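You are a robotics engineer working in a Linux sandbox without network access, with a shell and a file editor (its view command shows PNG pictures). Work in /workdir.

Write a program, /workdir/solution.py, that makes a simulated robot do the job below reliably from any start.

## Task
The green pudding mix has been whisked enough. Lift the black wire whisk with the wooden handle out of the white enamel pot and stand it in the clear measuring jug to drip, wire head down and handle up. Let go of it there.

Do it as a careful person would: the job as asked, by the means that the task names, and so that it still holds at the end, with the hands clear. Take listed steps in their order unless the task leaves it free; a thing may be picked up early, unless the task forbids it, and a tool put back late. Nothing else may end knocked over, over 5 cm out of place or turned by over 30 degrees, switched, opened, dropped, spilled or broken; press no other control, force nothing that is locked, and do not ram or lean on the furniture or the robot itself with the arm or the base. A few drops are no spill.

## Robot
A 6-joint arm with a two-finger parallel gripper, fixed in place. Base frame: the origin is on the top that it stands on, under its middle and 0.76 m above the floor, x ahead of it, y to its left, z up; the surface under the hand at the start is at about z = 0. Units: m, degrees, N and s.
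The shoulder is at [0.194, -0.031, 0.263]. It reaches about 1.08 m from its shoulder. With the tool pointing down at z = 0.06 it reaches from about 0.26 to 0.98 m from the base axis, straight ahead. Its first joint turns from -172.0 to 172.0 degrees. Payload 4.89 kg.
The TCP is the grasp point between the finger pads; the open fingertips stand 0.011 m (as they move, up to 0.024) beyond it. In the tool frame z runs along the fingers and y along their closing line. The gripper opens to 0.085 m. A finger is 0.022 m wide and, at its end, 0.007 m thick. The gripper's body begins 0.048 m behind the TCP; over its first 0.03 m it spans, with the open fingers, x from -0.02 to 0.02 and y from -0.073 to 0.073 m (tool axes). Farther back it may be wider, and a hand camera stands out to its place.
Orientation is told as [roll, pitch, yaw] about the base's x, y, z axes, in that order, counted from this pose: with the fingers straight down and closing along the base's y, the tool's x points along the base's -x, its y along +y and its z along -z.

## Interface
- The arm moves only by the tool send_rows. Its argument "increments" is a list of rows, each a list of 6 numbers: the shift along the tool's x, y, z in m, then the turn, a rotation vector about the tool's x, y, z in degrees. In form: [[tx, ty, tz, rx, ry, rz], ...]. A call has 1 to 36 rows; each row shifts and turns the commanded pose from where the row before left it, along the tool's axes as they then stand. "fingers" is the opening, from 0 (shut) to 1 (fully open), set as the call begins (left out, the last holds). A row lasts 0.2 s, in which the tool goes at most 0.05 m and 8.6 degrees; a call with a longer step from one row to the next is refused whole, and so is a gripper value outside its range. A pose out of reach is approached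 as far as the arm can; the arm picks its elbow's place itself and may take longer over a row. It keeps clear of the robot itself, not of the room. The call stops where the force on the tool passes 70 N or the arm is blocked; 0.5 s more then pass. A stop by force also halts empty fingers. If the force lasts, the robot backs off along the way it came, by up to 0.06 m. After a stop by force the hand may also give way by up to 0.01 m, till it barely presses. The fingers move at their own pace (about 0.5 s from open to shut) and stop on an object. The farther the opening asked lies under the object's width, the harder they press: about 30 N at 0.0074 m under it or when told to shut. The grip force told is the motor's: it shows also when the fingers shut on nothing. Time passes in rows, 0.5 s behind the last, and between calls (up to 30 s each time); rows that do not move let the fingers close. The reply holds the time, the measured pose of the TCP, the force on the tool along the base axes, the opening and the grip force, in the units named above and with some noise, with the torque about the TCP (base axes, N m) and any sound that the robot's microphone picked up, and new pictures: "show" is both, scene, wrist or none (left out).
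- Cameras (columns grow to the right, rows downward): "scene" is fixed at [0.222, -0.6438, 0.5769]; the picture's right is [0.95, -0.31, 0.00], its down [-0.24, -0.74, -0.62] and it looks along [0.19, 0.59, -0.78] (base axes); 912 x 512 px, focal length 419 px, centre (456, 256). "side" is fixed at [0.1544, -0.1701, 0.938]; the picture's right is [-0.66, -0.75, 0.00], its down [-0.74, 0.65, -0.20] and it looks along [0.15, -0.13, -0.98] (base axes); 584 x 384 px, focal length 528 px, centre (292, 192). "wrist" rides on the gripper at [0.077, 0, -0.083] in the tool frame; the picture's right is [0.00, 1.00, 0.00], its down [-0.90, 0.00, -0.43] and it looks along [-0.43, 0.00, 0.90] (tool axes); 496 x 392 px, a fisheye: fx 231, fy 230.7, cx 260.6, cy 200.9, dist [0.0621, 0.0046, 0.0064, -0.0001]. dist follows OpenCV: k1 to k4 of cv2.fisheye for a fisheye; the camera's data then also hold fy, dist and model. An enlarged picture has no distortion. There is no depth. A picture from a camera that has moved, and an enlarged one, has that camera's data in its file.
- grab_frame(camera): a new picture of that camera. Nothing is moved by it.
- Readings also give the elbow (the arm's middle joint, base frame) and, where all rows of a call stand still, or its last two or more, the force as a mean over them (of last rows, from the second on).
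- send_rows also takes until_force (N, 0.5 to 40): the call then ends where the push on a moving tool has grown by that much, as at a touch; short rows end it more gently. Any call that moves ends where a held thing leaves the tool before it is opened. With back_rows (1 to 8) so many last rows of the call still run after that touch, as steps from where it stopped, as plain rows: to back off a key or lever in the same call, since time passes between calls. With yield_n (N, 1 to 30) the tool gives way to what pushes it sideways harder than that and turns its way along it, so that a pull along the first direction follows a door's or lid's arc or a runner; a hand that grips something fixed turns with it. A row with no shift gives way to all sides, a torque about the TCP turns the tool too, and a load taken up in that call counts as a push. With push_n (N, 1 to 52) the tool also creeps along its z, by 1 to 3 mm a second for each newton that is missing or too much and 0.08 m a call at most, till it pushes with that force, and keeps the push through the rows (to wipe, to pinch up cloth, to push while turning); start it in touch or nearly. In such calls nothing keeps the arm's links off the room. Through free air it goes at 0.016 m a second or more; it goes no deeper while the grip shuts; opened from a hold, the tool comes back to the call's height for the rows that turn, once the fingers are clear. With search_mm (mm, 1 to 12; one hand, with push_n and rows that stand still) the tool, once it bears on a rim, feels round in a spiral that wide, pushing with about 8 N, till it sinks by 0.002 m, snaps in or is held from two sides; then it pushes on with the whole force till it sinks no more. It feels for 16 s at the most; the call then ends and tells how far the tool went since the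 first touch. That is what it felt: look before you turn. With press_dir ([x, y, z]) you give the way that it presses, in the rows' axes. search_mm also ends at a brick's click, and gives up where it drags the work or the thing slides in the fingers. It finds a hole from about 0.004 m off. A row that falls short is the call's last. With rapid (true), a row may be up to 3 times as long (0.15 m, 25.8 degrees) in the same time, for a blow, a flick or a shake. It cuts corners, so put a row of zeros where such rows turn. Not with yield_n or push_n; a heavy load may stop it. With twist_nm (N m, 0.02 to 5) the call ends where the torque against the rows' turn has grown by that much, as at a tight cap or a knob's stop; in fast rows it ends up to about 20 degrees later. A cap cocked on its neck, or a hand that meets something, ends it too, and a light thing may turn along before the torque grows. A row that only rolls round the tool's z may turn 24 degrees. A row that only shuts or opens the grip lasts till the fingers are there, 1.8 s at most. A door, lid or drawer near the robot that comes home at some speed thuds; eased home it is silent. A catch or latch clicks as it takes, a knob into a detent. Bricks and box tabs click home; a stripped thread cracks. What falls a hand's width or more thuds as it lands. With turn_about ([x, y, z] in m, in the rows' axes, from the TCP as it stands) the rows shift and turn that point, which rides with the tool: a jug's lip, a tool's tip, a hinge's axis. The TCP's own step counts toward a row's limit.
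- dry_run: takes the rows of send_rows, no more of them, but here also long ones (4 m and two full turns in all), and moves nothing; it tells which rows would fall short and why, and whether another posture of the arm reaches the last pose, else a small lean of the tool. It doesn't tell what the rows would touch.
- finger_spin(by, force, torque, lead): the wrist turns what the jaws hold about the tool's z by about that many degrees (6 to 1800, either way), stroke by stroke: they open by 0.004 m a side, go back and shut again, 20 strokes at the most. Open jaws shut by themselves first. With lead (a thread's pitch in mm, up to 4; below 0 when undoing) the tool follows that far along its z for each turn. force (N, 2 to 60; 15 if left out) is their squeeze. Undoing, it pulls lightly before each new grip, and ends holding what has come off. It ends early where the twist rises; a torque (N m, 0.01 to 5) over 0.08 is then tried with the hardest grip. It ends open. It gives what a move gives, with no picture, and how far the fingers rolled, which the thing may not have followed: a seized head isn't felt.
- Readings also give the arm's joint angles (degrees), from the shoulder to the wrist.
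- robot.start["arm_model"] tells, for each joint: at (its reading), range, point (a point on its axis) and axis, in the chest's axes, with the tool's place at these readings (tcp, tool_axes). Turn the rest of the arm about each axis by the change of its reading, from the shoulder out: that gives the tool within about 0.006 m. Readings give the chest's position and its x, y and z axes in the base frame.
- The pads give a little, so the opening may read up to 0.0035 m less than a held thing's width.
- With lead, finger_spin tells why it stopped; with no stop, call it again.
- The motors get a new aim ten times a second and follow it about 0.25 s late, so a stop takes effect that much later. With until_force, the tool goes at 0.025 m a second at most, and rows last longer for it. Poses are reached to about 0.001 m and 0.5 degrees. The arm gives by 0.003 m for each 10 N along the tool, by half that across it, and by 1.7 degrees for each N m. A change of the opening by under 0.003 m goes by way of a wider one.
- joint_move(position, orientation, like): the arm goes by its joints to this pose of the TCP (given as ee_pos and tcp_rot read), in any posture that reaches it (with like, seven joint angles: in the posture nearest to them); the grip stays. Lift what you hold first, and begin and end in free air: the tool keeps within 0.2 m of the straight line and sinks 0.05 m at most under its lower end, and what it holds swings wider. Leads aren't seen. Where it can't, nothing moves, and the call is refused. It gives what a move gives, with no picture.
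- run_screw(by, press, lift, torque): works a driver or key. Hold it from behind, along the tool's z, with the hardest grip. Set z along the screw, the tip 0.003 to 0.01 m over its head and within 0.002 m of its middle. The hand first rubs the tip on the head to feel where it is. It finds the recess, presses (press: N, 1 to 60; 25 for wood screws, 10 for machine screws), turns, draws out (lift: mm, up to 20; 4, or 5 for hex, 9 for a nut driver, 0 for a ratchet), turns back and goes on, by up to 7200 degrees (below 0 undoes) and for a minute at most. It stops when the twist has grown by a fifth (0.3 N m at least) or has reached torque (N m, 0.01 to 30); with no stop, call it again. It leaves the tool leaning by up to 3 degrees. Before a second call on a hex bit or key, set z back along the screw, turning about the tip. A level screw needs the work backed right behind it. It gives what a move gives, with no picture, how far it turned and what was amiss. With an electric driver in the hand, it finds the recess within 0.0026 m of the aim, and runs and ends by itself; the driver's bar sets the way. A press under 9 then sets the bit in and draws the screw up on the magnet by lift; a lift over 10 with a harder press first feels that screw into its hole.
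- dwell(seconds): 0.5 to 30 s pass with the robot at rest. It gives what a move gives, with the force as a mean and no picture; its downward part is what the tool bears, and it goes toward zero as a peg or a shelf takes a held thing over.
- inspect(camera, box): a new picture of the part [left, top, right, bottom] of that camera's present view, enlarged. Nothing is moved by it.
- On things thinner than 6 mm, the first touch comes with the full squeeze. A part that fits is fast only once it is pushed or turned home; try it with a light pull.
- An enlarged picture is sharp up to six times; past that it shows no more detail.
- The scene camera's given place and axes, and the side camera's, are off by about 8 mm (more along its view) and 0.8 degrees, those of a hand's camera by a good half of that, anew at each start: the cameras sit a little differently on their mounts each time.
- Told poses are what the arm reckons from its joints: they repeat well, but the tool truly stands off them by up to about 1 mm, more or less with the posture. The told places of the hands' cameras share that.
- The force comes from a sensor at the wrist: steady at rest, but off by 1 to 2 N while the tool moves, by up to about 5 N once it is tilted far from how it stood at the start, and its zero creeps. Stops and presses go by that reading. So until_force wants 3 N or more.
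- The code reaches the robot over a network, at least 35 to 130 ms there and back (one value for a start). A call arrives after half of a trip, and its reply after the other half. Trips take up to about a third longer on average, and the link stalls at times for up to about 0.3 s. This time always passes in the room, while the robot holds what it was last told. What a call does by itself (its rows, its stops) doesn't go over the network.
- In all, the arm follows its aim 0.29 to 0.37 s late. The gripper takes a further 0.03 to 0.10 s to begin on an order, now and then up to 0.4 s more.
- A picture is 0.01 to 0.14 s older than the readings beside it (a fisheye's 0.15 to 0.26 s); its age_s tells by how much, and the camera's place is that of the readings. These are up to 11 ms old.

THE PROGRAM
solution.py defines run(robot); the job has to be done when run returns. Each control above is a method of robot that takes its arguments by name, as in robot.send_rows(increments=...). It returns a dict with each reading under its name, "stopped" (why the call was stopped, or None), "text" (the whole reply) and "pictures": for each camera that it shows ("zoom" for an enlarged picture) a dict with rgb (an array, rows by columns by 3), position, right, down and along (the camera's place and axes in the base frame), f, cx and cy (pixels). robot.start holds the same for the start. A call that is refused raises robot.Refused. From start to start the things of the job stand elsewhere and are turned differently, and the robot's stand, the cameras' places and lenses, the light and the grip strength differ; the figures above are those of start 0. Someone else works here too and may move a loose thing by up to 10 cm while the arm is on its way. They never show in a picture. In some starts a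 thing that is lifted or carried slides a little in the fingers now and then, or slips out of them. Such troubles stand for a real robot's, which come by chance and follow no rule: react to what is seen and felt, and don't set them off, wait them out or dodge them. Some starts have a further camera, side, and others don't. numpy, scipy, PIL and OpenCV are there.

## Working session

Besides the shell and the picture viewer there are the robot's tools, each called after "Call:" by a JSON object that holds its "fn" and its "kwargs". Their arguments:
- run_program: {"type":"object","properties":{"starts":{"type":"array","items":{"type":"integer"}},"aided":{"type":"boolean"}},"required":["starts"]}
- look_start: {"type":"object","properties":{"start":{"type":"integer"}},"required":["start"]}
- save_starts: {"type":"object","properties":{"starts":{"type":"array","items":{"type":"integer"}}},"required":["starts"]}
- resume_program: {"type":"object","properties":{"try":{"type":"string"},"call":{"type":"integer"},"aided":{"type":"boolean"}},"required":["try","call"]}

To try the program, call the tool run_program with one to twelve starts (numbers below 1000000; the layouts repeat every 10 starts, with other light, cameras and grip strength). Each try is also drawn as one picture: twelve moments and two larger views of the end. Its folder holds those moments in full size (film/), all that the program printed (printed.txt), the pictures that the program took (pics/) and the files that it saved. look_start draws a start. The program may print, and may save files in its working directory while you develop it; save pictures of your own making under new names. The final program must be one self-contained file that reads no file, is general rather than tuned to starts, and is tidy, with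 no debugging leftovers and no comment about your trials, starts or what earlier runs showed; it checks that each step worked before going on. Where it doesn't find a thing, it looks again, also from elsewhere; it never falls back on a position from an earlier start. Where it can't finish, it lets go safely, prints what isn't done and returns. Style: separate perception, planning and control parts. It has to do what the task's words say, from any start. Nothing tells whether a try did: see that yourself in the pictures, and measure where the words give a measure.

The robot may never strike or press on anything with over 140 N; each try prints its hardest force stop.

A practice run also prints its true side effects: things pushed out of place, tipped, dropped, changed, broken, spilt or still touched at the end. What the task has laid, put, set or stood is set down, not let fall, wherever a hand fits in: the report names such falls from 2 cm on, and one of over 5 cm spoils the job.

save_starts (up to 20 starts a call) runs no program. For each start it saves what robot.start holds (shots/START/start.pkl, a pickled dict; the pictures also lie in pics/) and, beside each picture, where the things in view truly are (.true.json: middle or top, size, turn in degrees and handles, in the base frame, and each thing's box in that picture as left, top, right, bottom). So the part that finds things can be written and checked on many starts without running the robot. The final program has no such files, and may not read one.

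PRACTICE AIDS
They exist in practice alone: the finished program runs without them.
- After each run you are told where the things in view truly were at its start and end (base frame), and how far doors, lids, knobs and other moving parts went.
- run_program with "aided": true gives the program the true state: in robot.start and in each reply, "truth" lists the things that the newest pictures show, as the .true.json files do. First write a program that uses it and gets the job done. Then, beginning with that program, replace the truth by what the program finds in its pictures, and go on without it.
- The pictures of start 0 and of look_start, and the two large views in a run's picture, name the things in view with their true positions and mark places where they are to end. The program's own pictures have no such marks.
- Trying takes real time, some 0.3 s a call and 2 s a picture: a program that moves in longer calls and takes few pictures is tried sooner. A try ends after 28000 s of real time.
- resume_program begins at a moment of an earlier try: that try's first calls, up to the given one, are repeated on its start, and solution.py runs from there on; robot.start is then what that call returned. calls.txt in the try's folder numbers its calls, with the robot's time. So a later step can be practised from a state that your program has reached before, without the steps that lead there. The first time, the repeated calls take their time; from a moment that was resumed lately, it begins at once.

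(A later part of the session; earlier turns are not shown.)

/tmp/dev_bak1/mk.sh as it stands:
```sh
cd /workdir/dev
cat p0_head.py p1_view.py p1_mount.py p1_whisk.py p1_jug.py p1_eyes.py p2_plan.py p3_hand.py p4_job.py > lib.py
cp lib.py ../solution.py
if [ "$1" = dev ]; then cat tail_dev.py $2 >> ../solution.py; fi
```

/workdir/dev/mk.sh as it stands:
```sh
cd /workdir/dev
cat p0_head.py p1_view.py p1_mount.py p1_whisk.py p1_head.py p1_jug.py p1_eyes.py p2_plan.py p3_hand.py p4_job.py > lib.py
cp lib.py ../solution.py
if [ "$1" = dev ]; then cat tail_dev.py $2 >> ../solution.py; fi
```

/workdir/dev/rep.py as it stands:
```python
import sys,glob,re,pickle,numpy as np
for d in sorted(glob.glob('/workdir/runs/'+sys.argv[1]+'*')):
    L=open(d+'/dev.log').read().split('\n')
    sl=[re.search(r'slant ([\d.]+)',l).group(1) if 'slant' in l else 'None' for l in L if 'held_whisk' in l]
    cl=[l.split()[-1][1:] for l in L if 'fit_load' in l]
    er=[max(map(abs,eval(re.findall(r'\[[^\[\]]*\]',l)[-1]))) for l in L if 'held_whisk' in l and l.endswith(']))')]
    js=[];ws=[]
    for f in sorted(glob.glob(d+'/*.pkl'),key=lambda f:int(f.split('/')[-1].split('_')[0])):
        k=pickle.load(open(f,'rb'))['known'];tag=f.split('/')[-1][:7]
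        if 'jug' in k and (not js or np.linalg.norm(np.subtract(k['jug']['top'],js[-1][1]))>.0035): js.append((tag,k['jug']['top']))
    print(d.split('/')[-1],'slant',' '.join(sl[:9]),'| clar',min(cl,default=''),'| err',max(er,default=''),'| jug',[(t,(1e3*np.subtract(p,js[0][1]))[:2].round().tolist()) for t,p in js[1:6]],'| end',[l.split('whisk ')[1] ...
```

View /workdir/dev/v.png

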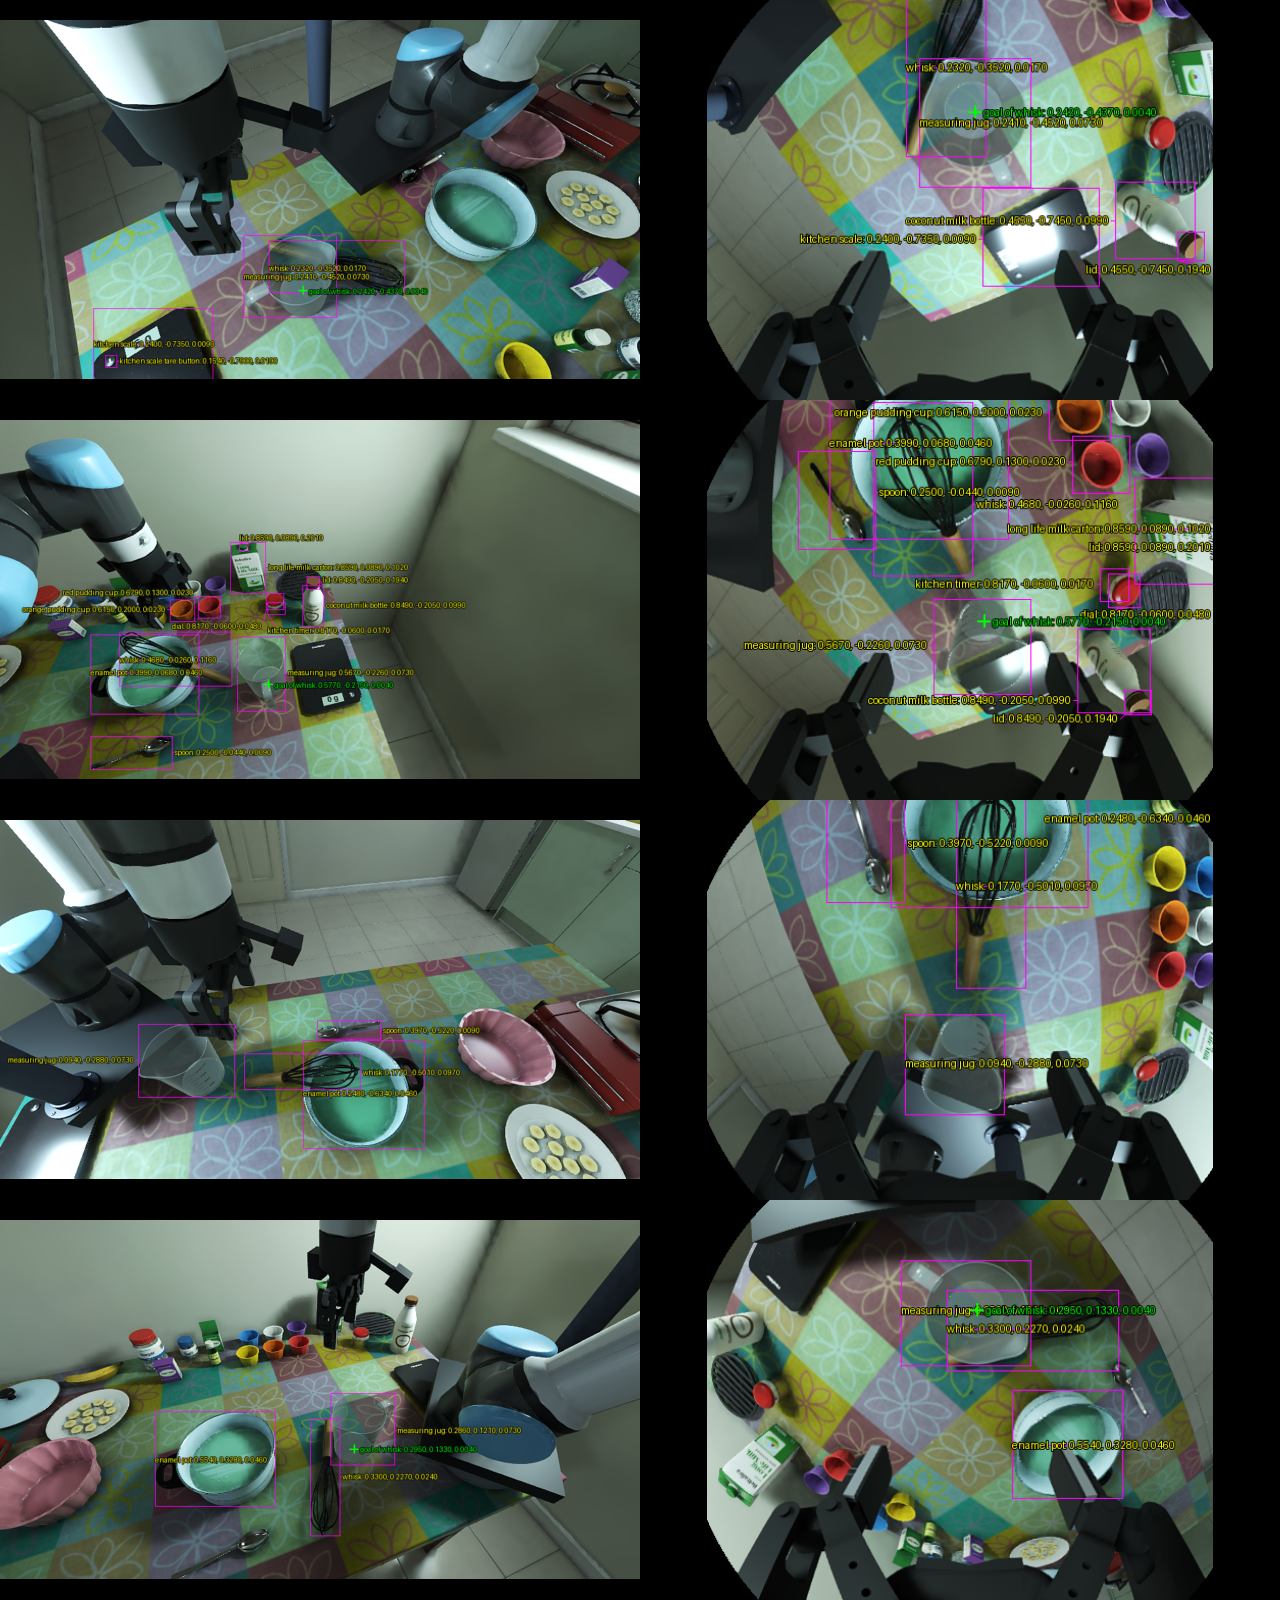

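```bash
cd /workdir && sh dev/mk.sh dev
```

```text
(no output)
```

Call:
{"fn": "run_program", "kwargs": {"starts": [40407,51317,62225,73134,84043,95952,106861,117770,128689,139598,150506,161415]}}

```text
start 40407: the program ran to its end; ended at 74 s after 45 calls; force stops 0; side effects: none; picture: runs/012_start40407/film.png
truly, at the start (base frame, m): whisk middle [0.219, -0.559, 0.083], turned 113.0 degrees; jug top [0.141, -0.285, 0.004], turned -131.0 degrees; spoon middle [0.417, -0.502, 0.009], turned 138.0 degrees; enamel pot middle [0.268, -0.615, 0.046], turned 135.0 degrees; measuring jug middle [0.131, -0.296, 0.073], turned -131.0 degrees
truly, at the end (base frame, m): whisk middle [0.11, -0.262, 0.136], turned 144.0 degrees; jug top [0.141, -0.285, 0.004], turned -131.0 degrees; measuring jug middle [0.131, -0.296, 0.073], turned -131.0 degrees
Done: the whisk stands in the jug, head down, and the hand is clear.

start 51317: the program ran to its end; ended at 69 s after 43 calls; force stops 0; side effects: none; picture: runs/012_start51317/film.png
truly, at the start (base frame, m): whisk middle [0.219, -0.559, 0.083], turned 113.0 degrees; jug top [0.141, -0.285, 0.004], turned -131.0 degrees; red pudding cup middle [-0.184, -0.625, 0.023], turned 169.0 degrees; orange pudding cup middle [-0.12, -0.694, 0.023], turned 152.0 degrees; yellow pudding cup middle [-0.051, -0.758, 0.023], turned 135.0 degrees; lid middle [0.011, -0.859, 0.087], turned 147.0 degrees; long life milk carton middle [-0.364, -0.583, 0.102], turned 135.0 degrees; white pudding cup middle [-0.202, -0.748, 0.023], turned -157.0 degrees; purple pudding cup middle [-0.272, -0.684, 0.023], turned -140.0 degrees; dial middle [-0.322, -0.435, 0.048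], turned to 0.0 degrees (shut 0.0, open 355.0); blue pudding cup middle [-0.139, -0.817, 0.023], turned -174.0 degrees; measuring jug middle [0.131, -0.296, 0.073], turned -131.0 degrees; pandan essence bottle middle [0.011, -0.859, 0.045], turned 147.0 degrees; lid middle [-0.354, -0.29, 0.194], turned 110.0 degrees; enamel pot middle [0.268, -0.615, 0.046], turned 135.0 degrees; kitchen timer middle [-0.322, -0.435, 0.017], turned 135.0 degrees
truly, at the end (base frame, m): whisk middle [0.112, -0.259, 0.14], turned 138.0 degrees; jug top [0.141, -0.285, 0.004], turned -131.0 degrees; measuring jug middle [0.132, -0.296, 0.073], turned -131.0 degrees
truly, parts that move: dial turns from 0 (shut) to 355 (open) degrees: 0 at the start, 0 to 0 on the way, 0 at the end
Done: the whisk stands in the jug, head down, and the hand is clear.

start 62225: the program ran to its end; ended at 71 s after 40 calls; force stops 0; side effects: none; picture: runs/012_start62225/film.png
truly, at the start (base frame, m): whisk middle [0.234, -0.695, 0.083], turned 113.0 degrees; jug top [0.129, -0.337, 0.004], turned -130.0 degrees; measuring jug middle [0.12, -0.348, 0.073], turned -130.0 degrees; spoon middle [0.433, -0.638, 0.009], turned 138.0 degrees
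truly, at the end (base frame, m): whisk middle [0.092, -0.338, 0.138], turned -176.0 degrees; jug top [0.13, -0.337, 0.004], turned -130.0 degrees; measuring jug middle [0.12, -0.349, 0.073], turned -130.0 degrees
truly, parts that move: agar box flap turns from 0 (shut) to 150 (open) degrees: -0 at the start, -0 to -0 on the way, -0 at the end
Done: the whisk stands in the jug, head down, and the hand is clear.

start 73134: the program ran to its end; ended at 83 s after 42 calls; force stops 0; side effects: none; picture: runs/012_start73134/film.png
truly, at the start (base frame, m): whisk middle [0.199, -0.579, 0.083], turned 113.0 degrees; jug top [0.079, -0.286, 0.004], turned -8.0 degrees
truly, at the end (base frame, m): whisk middle [0.074, -0.247, 0.14], turned 95.0 degrees; jug top [0.079, -0.286, 0.004], turned -8.0 degrees; measuring jug middle [0.094, -0.288, 0.073], turned -8.0 degrees
Done: the whisk stands in the jug, head down, and the hand is clear.

start 84043: the program ran to its end; ended at 90 s after 59 calls; force stops 0; side effects: none; picture: runs/012_start84043/film.png
truly, at the start (base frame, m): whisk middle [0.448, 0.013, 0.083], turned -67.0 degrees; jug top [0.577, -0.215, 0.004], turned -131.0 degrees; measuring jug middle [0.567, -0.226, 0.073], turned -131.0 degrees; spoon middle [0.25, -0.045, 0.009], turned -42.0 degrees; kitchen scale middle [0.689, -0.35, 0.009], turned -45.0 degrees; enamel pot middle [0.399, 0.068, 0.046], turned -45.0 degrees; kitchen scale tare button middle [0.668, -0.45, 0.019], slid to -0.0 (shut 0.0, open 0.002); lid middle [0.849, -0.205, 0.194], turned -70.0 degrees
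truly, at the end (base frame, m): whisk middle [0.582, -0.253, 0.139], turned -86.0 degrees; jug top [0.577, -0.214, 0.004], turned -131.0 degrees; measuring jug middle [0.568, -0.225, 0.073], turned -131.0 degrees; lid middle [0.849, -0.205, 0.194], turned -70.0 degrees; kitchen scale middle [0.689, -0.35, 0.009], turned -45.0 degrees; coconut milk bottle middle [0.849, -0.205, 0.099], turned -70.0 degrees; kitchen scale tare button middle [0.668, -0.45, 0.019], slid to -0.0 (shut 0.0, open 0.002); dial middle [0.817, -0.06, 0.048], turned to 0.0 degrees (shut 0.0, open 355.0)
truly, parts that move: kitchen scale tare button slides from 0 (shut) to 2 (open) mm: -0 at the start, -0 to -0 on the way, -0 at the end; dial turns from 0 (shut) to 355 (open) degrees: 0 at the start, 0 to 0 on the way, 0 at the end
Setback: the handle is not between the fingers.
Done: the whisk stands in the jug, head down, and the hand is clear.

start 95952: the program ran to its end; ended at 69 s after 39 calls; force stops 0; side effects: none; picture: runs/012_start95952/film.png
truly, at the start (base frame, m): whisk middle [0.517, 0.261, 0.083], turned -157.0 degrees; jug top [0.265, 0.301, 0.004], turned -135.0 degrees; enamel pot middle [0.572, 0.311, 0.046], turned -135.0 degrees; lid middle [0.859, 0.011, 0.087], turned -123.0 degrees; yellow pudding cup middle [0.758, -0.051, 0.023], turned -135.0 degrees; pandan essence bottle middle [0.859, 0.011, 0.045], turned -123.0 degrees; orange pudding cup middle [0.694, -0.12, 0.023], turned -118.0 degrees; agar box flap middle [0.937, 0.138, 0.075], turned to -0.0 degrees (shut 0.0, open 150.0); red pudding cup middle [0.625, -0.184, 0.023], turned -101.0 degrees; box of agar powder middle [0.939, 0.136, 0.038], turned -135.0 degrees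; agar box flap middle [0.931, -0.068, 0.092], turned to 110.0 degrees (shut 0.0, open 150.0); blue pudding cup middle [0.817, -0.138, 0.023], turned -84.0 degrees; empty agar box middle [0.916, -0.053, 0.038], turned -135.0 degrees; measuring jug middle [0.255, 0.29, 0.073], turned -135.0 degrees
truly, at the end (base frame, m): whisk middle [0.266, 0.262, 0.14], turned -87.0 degrees; jug top [0.265, 0.301, 0.004], turned -135.0 degrees; measuring jug middle [0.255, 0.291, 0.073], turned -135.0 degrees; spoon middle [0.46, 0.46, 0.009], turned -132.0 degrees
truly, parts that move: agar box flap turns from 0 (shut) to 150 (open) degrees: -0 at the start, -0 to -0 on the way, -0 at the end; agar box flap turns from 0 (shut) to 150 (open) degrees: 110 at the start, 110 to 110 on the way, 110 at the end
Done: the whisk stands in the jug, head down, and the hand is clear.

start 106861: the program ran to its end; ended at 87 s after 51 calls; force stops 0; side effects: none; picture: runs/012_start106861/film.png
truly, at the start (base frame, m): whisk middle [0.532, 0.246, 0.083], turned -157.0 degrees; jug top [0.281, 0.285, 0.004], turned -135.0 degrees; red pudding cup middle [0.625, -0.184, 0.023], turned -101.0 degrees; orange pudding cup middle [0.694, -0.12, 0.023], turned -118.0 degrees; lid middle [0.29, -0.353, 0.194], turned -160.0 degrees; lid middle [0.583, -0.364, 0.201], turned -135.0 degrees; dial middle [0.435, -0.322, 0.048], turned to 0.0 degrees (shut 0.0, open 355.0); measuring jug middle [0.27, 0.275, 0.073], turned -135.0 degrees; kitchen timer middle [0.435, -0.322, 0.017], turned -135.0 degrees; enamel pot middle [0.588, 0.295, 0.046], turned -135.0 degrees; yellow pudding cup middle [0.758, -0.051, 0.023], turned -135.0 degrees; long life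 milk carton middle [0.583, -0.364, 0.102], turned -135.0 degrees; coconut milk bottle middle [0.29, -0.353, 0.099], turned -160.0 degrees; kitchen scale middle [0.145, -0.194, 0.009], turned -135.0 degrees; purple pudding cup middle [0.685, -0.271, 0.023], turned -50.0 degrees
truly, at the end (base frame, m): whisk middle [0.268, 0.249, 0.137], turned -111.0 degrees; jug top [0.281, 0.286, 0.004], turned -135.0 degrees; measuring jug middle [0.271, 0.275, 0.073], turned -135.0 degrees
truly, parts that move: dial turns from 0 (shut) to 355 (open) degrees: 0 at the start, 0 to 0 on the way, 0 at the end
Setback: the whisk is not seen standing in the jug.
Done: the whisk stands in the jug, head down, and the hand is clear.

start 117770: the program ran to its end; ended at 69 s after 39 calls; force stops 0; side effects: none; picture: runs/012_start117770/film.png
truly, at the start (base frame, m): whisk middle [0.326, -0.075, 0.083], turned -112.0 degrees; jug top [0.242, -0.437, 0.004], turned -94.0 degrees; measuring jug middle [0.241, -0.452, 0.073], turned -94.0 degrees; lid middle [0.455, -0.745, 0.194], turned -115.0 degrees; kitchen scale middle [0.24, -0.735, 0.009], turned -90.0 degrees; kitchen scale tare button middle [0.154, -0.79, 0.019], slid to -0.0 (shut 0.0, open 0.002); coconut milk bottle middle [0.455, -0.745, 0.099], turned -115.0 degrees; dial middle [0.535, -0.62, 0.048], turned to 0.0 degrees (shut 0.0, open 355.0)
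truly, at the end (base frame, m): whisk middle [0.207, -0.452, 0.141], turned -154.0 degrees; jug top [0.243, -0.437, 0.004], turned -94.0 degrees; measuring jug middle [0.242, -0.451, 0.073], turned -94.0 degrees; lid middle [0.455, -0.745, 0.194], turned -115.0 degrees
truly, parts that move: kitchen scale tare button slides from 0 (shut) to 2 (open) mm: -0 at the start, -0 to -0 on the way, -0 at the end; dial turns from 0 (shut) to 355 (open) degrees: 0 at the start, 0 to 0 on the way, 0 at the end; agar box flap turns from 0 (shut) to 150 (open) degrees: -0 at the start, -0 to -0 on the way, -0 at the end; agar box flap turns from 0 (shut) to 150 (open) degrees: -0 at the start, -0 to -0 on the way, -0 at the end; agar box flap turns from 0 (shut) to 150 (open) degrees: 110 at the start, 110 to 110 on the way, 110 at the end
Done: the whisk stands in the jug, head down, and the hand is clear.

start 128689: the program ran to its end; ended at 69 s after 39 calls; force stops 0; side effects: none; picture: runs/012_start128689/film.png
truly, at the start (base frame, m): whisk middle [0.15, 0.383, 0.083], turned -22.0 degrees; jug top [0.52, 0.192, 0.004], turned -119.0 degrees; yellow pudding cup middle [0.2, 0.572, 0.023], turned 0.0 degrees; lid middle [0.085, 0.6, 0.087], turned 12.0 degrees; orange pudding cup middle [0.294, 0.576, 0.023], turned 17.0 degrees; enamel pot middle [0.076, 0.387, 0.046], turned 0.0 degrees; pandan essence bottle middle [0.085, 0.6, 0.045], turned 12.0 degrees; red pudding cup middle [0.388, 0.572, 0.023], turned 34.0 degrees; blue pudding cup middle [0.22, 0.676, 0.023], turned 51.0 degrees; white pudding cup middle [0.314, 0.672, 0.023], turned 68.0 degrees; agar box flap middle [0.09, 0.706, 0.092], turned to 110.0 degrees (shut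 0.0, open 150.0); empty agar box middle [0.09, 0.685, 0.038], turned 0.0 degrees; purple pudding cup middle [0.408, 0.676, 0.023], turned 85.0 degrees; agar box flap middle [-0.06, 0.565, 0.075], turned to -0.0 degrees (shut 0.0, open 150.0); lid middle [0.0, 0.685, 0.064], turned 0.0 degrees; lid middle [0.545, 0.67, 0.201], turned 0.0 degrees
truly, at the end (base frame, m): whisk middle [0.548, 0.167, 0.141], turned -45.0 degrees; jug top [0.519, 0.193, 0.004], turned -120.0 degrees; measuring jug middle [0.512, 0.18, 0.073], turned -120.0 degrees; lid middle [0.745, 0.455, 0.194], turned -25.0 degrees; kitchen scale middle [0.735, 0.24, 0.009], turned 0.0 degrees; kitchen scale tare button middle [0.79, 0.154, 0.019], slid to -0.0 (shut 0.0, open 0.002)
truly, parts that move: agar box flap turns from 0 (shut) to 150 (open) degrees: 110 at the start, 110 to 110 on the way, 110 at the end; agar box flap turns from 0 (shut) to 150 (open) degrees: -0 at the start, -0 to -0 on the way, -0 at the end; kitchen scale tare button slides from 0 (shut) to 2 (open) mm: -0 at the start, -0 to -0 on the way, -0 at the end; dial turns from 0 (shut) to 355 (open) degrees: 0 at the start, 0 to 0 on the way, 0 at the end; agar box flap turns from 0 (shut) to 150 (open) degrees: -0 at the start, -0 to -0 on the way, -0 at the end
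Done: the whisk stands in the jug, head down, and the hand is clear.

start 139598: the program ran to its end; ended at 68 s after 38 calls; force stops 0; side effects: none; picture: runs/012_start139598/film.png
truly, at the start (base frame, m): whisk middle [0.499, 0.279, 0.083], turned -157.0 degrees; jug top [0.296, 0.133, 0.004], turned -126.0 degrees; spoon middle [0.442, 0.477, 0.009], turned -132.0 degrees
truly, at the end (base frame, m): whisk middle [0.268, 0.106, 0.14], turned -137.0 degrees; jug top [0.296, 0.133, 0.004], turned -126.0 degrees; measuring jug middle [0.287, 0.121, 0.073], turned -126.0 degrees
Done: the whisk stands in the jug, head down, and the hand is clear.

start 150506: the program ran to its end; ended at 69 s after 41 calls; force stops 0; side effects: none; picture: runs/012_start150506/film.png
truly, at the start (base frame, m): whisk middle [0.672, 0.211, 0.083], turned -157.0 degrees; jug top [0.43, 0.007, 0.004], turned 145.0 degrees; measuring jug middle [0.418, 0.015, 0.073], turned 145.0 degrees; orange pudding cup middle [0.694, -0.12, 0.023], turned -118.0 degrees; red pudding cup middle [0.625, -0.184, 0.023], turned -101.0 degrees; yellow pudding cup middle [0.758, -0.051, 0.023], turned -135.0 degrees; lid middle [0.859, 0.011, 0.087], turned -123.0 degrees; enamel pot middle [0.727, 0.26, 0.046], turned -135.0 degrees; lid middle [0.583, -0.364, 0.201], turned -135.0 degrees; white pudding cup middle [0.748, -0.202, 0.023], turned -67.0 degrees; pandan essence bottle middle [0.859, 0.011, 0.045], turned -123.0 degrees; purple pudding cup middle [0.685, -0.271, 0.023], turned -50.0 degrees; blue pudding cup middle [0.817, -0.138, 0.023], turned -84.0 degrees; dial middle [0.435, -0.322, 0.048], turned to 0.0 degrees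 (shut 0.0, open 355.0); long life milk carton middle [0.583, -0.364, 0.102], turned -135.0 degrees; kitchen timer middle [0.435, -0.322, 0.017], turned -135.0 degrees
truly, at the end (base frame, m): whisk middle [0.392, -0.002, 0.141], turned -166.0 degrees; jug top [0.431, 0.007, 0.004], turned 145.0 degrees; measuring jug middle [0.419, 0.015, 0.073], turned 145.0 degrees; lid middle [0.29, -0.353, 0.194], turned -160.0 degrees
truly, parts that move: dial turns from 0 (shut) to 355 (open) degrees: 0 at the start, 0 to 0 on the way, 0 at the end; agar box flap turns from 0 (shut) to 150 (open) degrees: -0 at the start, -0 to -0 on the way, -0 at the end; agar box flap turns from 0 (shut) to 150 (open) degrees: -0 at the start, -0 to -0 on the way, -0 at the end; agar box flap turns from 0 (shut) to 150 (open) degrees: 110 at the start, 110 to 110 on the way, 110 at the end
Done: the whisk stands in the jug, head down, and the hand is clear.

start 161415: the program ran to its end; ended at 75 s after 40 calls; force stops 0; side effects: none; picture: runs/012_start161415/film.png
truly, at the start (base frame, m): whisk middle [0.234, -0.695, 0.083], turned 113.0 degrees; jug top [0.129, -0.337, 0.004], turned -130.0 degrees; red pudding cup middle [-0.184, -0.625, 0.023], turned 169.0 degrees; orange pudding cup middle [-0.12, -0.694, 0.023], turned 152.0 degrees; yellow pudding cup middle [-0.051, -0.758, 0.023], turned 135.0 degrees; measuring jug middle [0.12, -0.348, 0.073], turned -130.0 degrees; lid middle [0.011, -0.859, 0.087], turned 147.0 degrees; white pudding cup middle [-0.202, -0.748, 0.023], turned -157.0 degrees; long life milk carton middle [-0.364, -0.583, 0.102], turned 135.0 degrees; purple pudding cup middle [-0.272, -0.684, 0.023], turned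 -140.0 degrees; dial middle [-0.322, -0.435, 0.048], turned to 0.0 degrees (shut 0.0, open 355.0); blue pudding cup middle [-0.139, -0.817, 0.023], turned -174.0 degrees; pandan essence bottle middle [0.011, -0.859, 0.045], turned 147.0 degrees; kitchen timer middle [-0.322, -0.435, 0.017], turned 135.0 degrees; lid middle [-0.354, -0.29, 0.194], turned 110.0 degrees; agar box flap middle [-0.068, -0.931, 0.092], turned to 110.0 degrees (shut 0.0, open 150.0)
truly, at the end (base frame, m): whisk middle [0.108, -0.305, 0.137], turned 123.0 degrees; jug top [0.129, -0.337, 0.004], turned -130.0 degrees; measuring jug middle [0.12, -0.349, 0.073], turned -130.0 degrees
truly, parts that move: dial turns from 0 (shut) to 355 (open) degrees: 0 at the start, 0 to 0 on the way, 0 at the end; agar box flap turns from 0 (shut) to 150 (open) degrees: 110 at the start, -0 to 110 on the way, -0 at the end; agar box flap turns from 0 (shut) to 150 (open) degrees: -0 at the start, -0 to -0 on the way, -0 at the end; agar box flap turns from 0 (shut) to 150 (open) degrees: 110 at the start, 110 to 110 on the way, 110 at the end; kitchen scale tare button slides from 0 (shut) to 2 (open) mm: -0 at the start, -0 to -0 on the way, -0 at the end
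Done: the whisk stands in the jug, head down, and the hand is clear.
```

```bash
cd /workdir/runs; python3 ../dev/rep.py 012; grep -v "move" 012_start84043/dev.log | head -24 | cut -c1-200; echo; tail -22 012_start106861/dev.log | cut -c1-200; cat ../dev/sheet.py
```

```text
012_start106861 slant 32.9 33.0 33.0 33.2 33.1 | clar .19 | err  | jug [] | end ["('elev 66.9',"] ['Setback: the whisk is not seen standing in the jug.']
012_start117770 slant 22.6 22.8 22.9 22.8 22.9 | clar .11 | err  | jug [] | end ["('elev 61.2',"] []
012_start128689 slant 22.0 22.1 22.2 21.7 21.9 | clar .20 | err  | jug [] | end ["('elev 62.4',"] []
012_start139598 slant 33.0 32.9 33.3 33.0 32.9 | clar .14 | err  | jug [] | end ["('elev 63.1',"] []
012_start150506 slant 34.3 32.4 32.4 32.4 32.4 | clar .18 | err  | jug [] | end ["('elev 66.0',"] []
012_start161415 slant 31.8 31.7 32.0 31.8 31.8 | clar .16 | err  | jug [] | end ["('elev 59.3',"] []
012_start40407 slant 42.6 42.8 42.6 42.7 42.4 | clar .14 | err  | jug [] | end ["('elev 56.6',"] []
012_start51317 slant 42.7 42.6 42.7 42.7 42.0 | clar .14 | err  | jug [] | end ["('elev 60.2',"] []
012_start62225 slant 27.8 27.9 26.4 26.3 26.2 | clar .17 | err  | jug [] | end ["('elev 62.2',"] []
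012_start73134 slant 43.2 43.1 43.5 43.5 42.9 | clar .14 | err  | jug [] | end ["('elev 61.2',"] []
012_start84043 slant 25.5 25.6 25.7 25.6 25.5 | clar .16 | err  | jug [] | end ["('elev 62.5',"] ['Setback: the handle is not between the fingers.']
012_start95952 slant 35.8 35.9 36.2 36.0 35.9 | clar .10 | err  | jug [] | end ["('elev 61.8',"] []
01 mount_offset 0.2s [0.6, -3.3, -1.2]
03 sight_whisk 0.3s ('elev 7.2', None, None)
04 mount_offset 0.3s [0.6, -3.0, -0.6]
04 resting_whisk 0.2s ('elev 21.8', None, None)
05 mount_offset 0.4s [0.6, -2.7, -0.6]
07 sight_jug 1.8s ([0.581, -0.214], None)
08 locate_jug 0.1s ([0.578, -0.213], None)
09 resting_whisk 0.2s ('elev 21.8', None, None)
10 locate_jug 0.1s None
12 sight_jug 0.1s ([0.582, -0.215], None)
13 resting_whisk 0.2s ('elev 25.1', None, None)
PRINT Setback: the handle is not between the fingers.
16 sight_whisk 0.3s ('elev 21.5', None, None)
17 resting_whisk 0.3s ('elev 21.5', None, None)
20 sight_jug 2.1s ([0.581, -0.213], None)
21 locate_jug 0.1s ([0.579, -0.214], None)
22 resting_whisk 0.3s ('elev 25.1', None, None)
23 locate_jug 0.1s None
25 sight_jug 0.2s ([0.582, -0.214], None)
26 resting_whisk 0.3s ('elev 25.2', None, None)
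27 fit_load 0.7s clarity 0.20
27 held_whisk 0.7s ([-12.8, -0.0, -30.3], 'slant 25.5', 'tip', [117.0, -0.3, 242.4], ('elev 64.2', None))
27 plan_placing 0.2s Placing(yaw=-90, lean_to=-90, first_lean=np.float64(25.456264316160947), stand_off=array([-0.08426489,  0.07070664,  0.        ]))
28 fit_load 0.6s clarity 0.18

  move lower_into_jug 4 t 51.6 [0.2821, 0.2858, 0.3013] F [1.3, -0.6, -0.2] gap 0.0244  
  move lower_into_jug 19 t 55.1 [0.2821, 0.2858, 0.2708] F [0.8, -1.0, 1.8] gap 0.0244 stopped in row 15: the force on the tool changed by as much as was asked; the commanded pose now lies on the row'
18 fit_load 0.7s clarity 0.21
18 held_whisk 0.7s ([-18.0, 0.0, -27.6], 'slant 33.1', 'tip', [147.2, 0.6, 225.3], ('elev 89.7', None))
18 locate_jug 0.1s ([0.281, 0.286], None)
  move lower_into_jug 6 t 57.9 [0.282, 0.2858, 0.2723] F [0.7, -0.7, 0.2] gap 0.0244  
  move lean 17 t 62.0 [0.2531, 0.2348, 0.2645] F [0.9, -0.2, 0.3] gap 0.0244  
  move let_go 3 t 63.5 [0.2531, 0.2348, 0.2645] F [1.3, -0.3, 1.0] gap 0.0403  
  move let_go 3 t 65.2 [0.2531, 0.2348, 0.2644] F [0.7, -0.6, 1.0] gap 0.0848  
  move let_go 13 t 68.5 [0.269, 0.2628, 0.3689] F [1.0, -0.9, 0.9] gap 0.0848  
19 locate_jug 0.1s ([0.281, 0.286], None)
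19 resting_whisk 0.2s ('elev 33.2', None, None)
PRINT Setback: the whisk is not seen standing in the jug.
  move rise 6 t 70.8 [0.2694, 0.2629, 0.42] F [0.6, -0.8, 0.3] gap 0.0848  
22 sight_whisk 0.4s ('elev 80.6', None, None)
  move find_whisk 25 t 77.3 [0.305, 0.2554, 0.4282] F [0.1, 0.0, -0.1] gap 0.0848  
  move find_whisk 25 t 83.0 [0.3405, 0.2472, 0.4366] F [0.0, -0.2, 0.3] gap 0.0848  
23 resting_whisk 0.2s ('elev 66.9', None, None)
26 sight_jug 1.8s ([0.287, 0.291], None)
  move find_jug 6 t 87.4 [0.3597, 0.2917, 0.436] F [-0.3, 0.4, 0.0] gap 0.0848  
27 locate_jug 0.1s ([0.281, 0.287], None)
PRINT Done: the whisk stands in the jug, head down, and the hand is clear.
import sys,glob,cv2,numpy as np
out=sys.argv[1];cols=int(sys.argv[2]);fs=sys.argv[3:]
ims=[]
for f in fs:
    i=cv2.imread(f);s=min(496/i.shape[1],392/i.shape[0]);i=cv2.resize(i,None,fx=s,fy=s,interpolation=cv2.INTER_AREA)
    c=np.zeros((392,496,3),np.uint8);c[:i.shape[0],:i.shape[1]]=i[:392,:496]
    cv2.putText(c,f.split('/')[-1][:-4],(4,14),0,.5,(0,255,255),1);ims.append(c)
while len(ims)%cols: ims.append(ims[0]*0)
cv2.imwrite(out,np.vstack([np.hstack(ims[i:i+cols]) for i in range(0,len(ims),cols)]))
```

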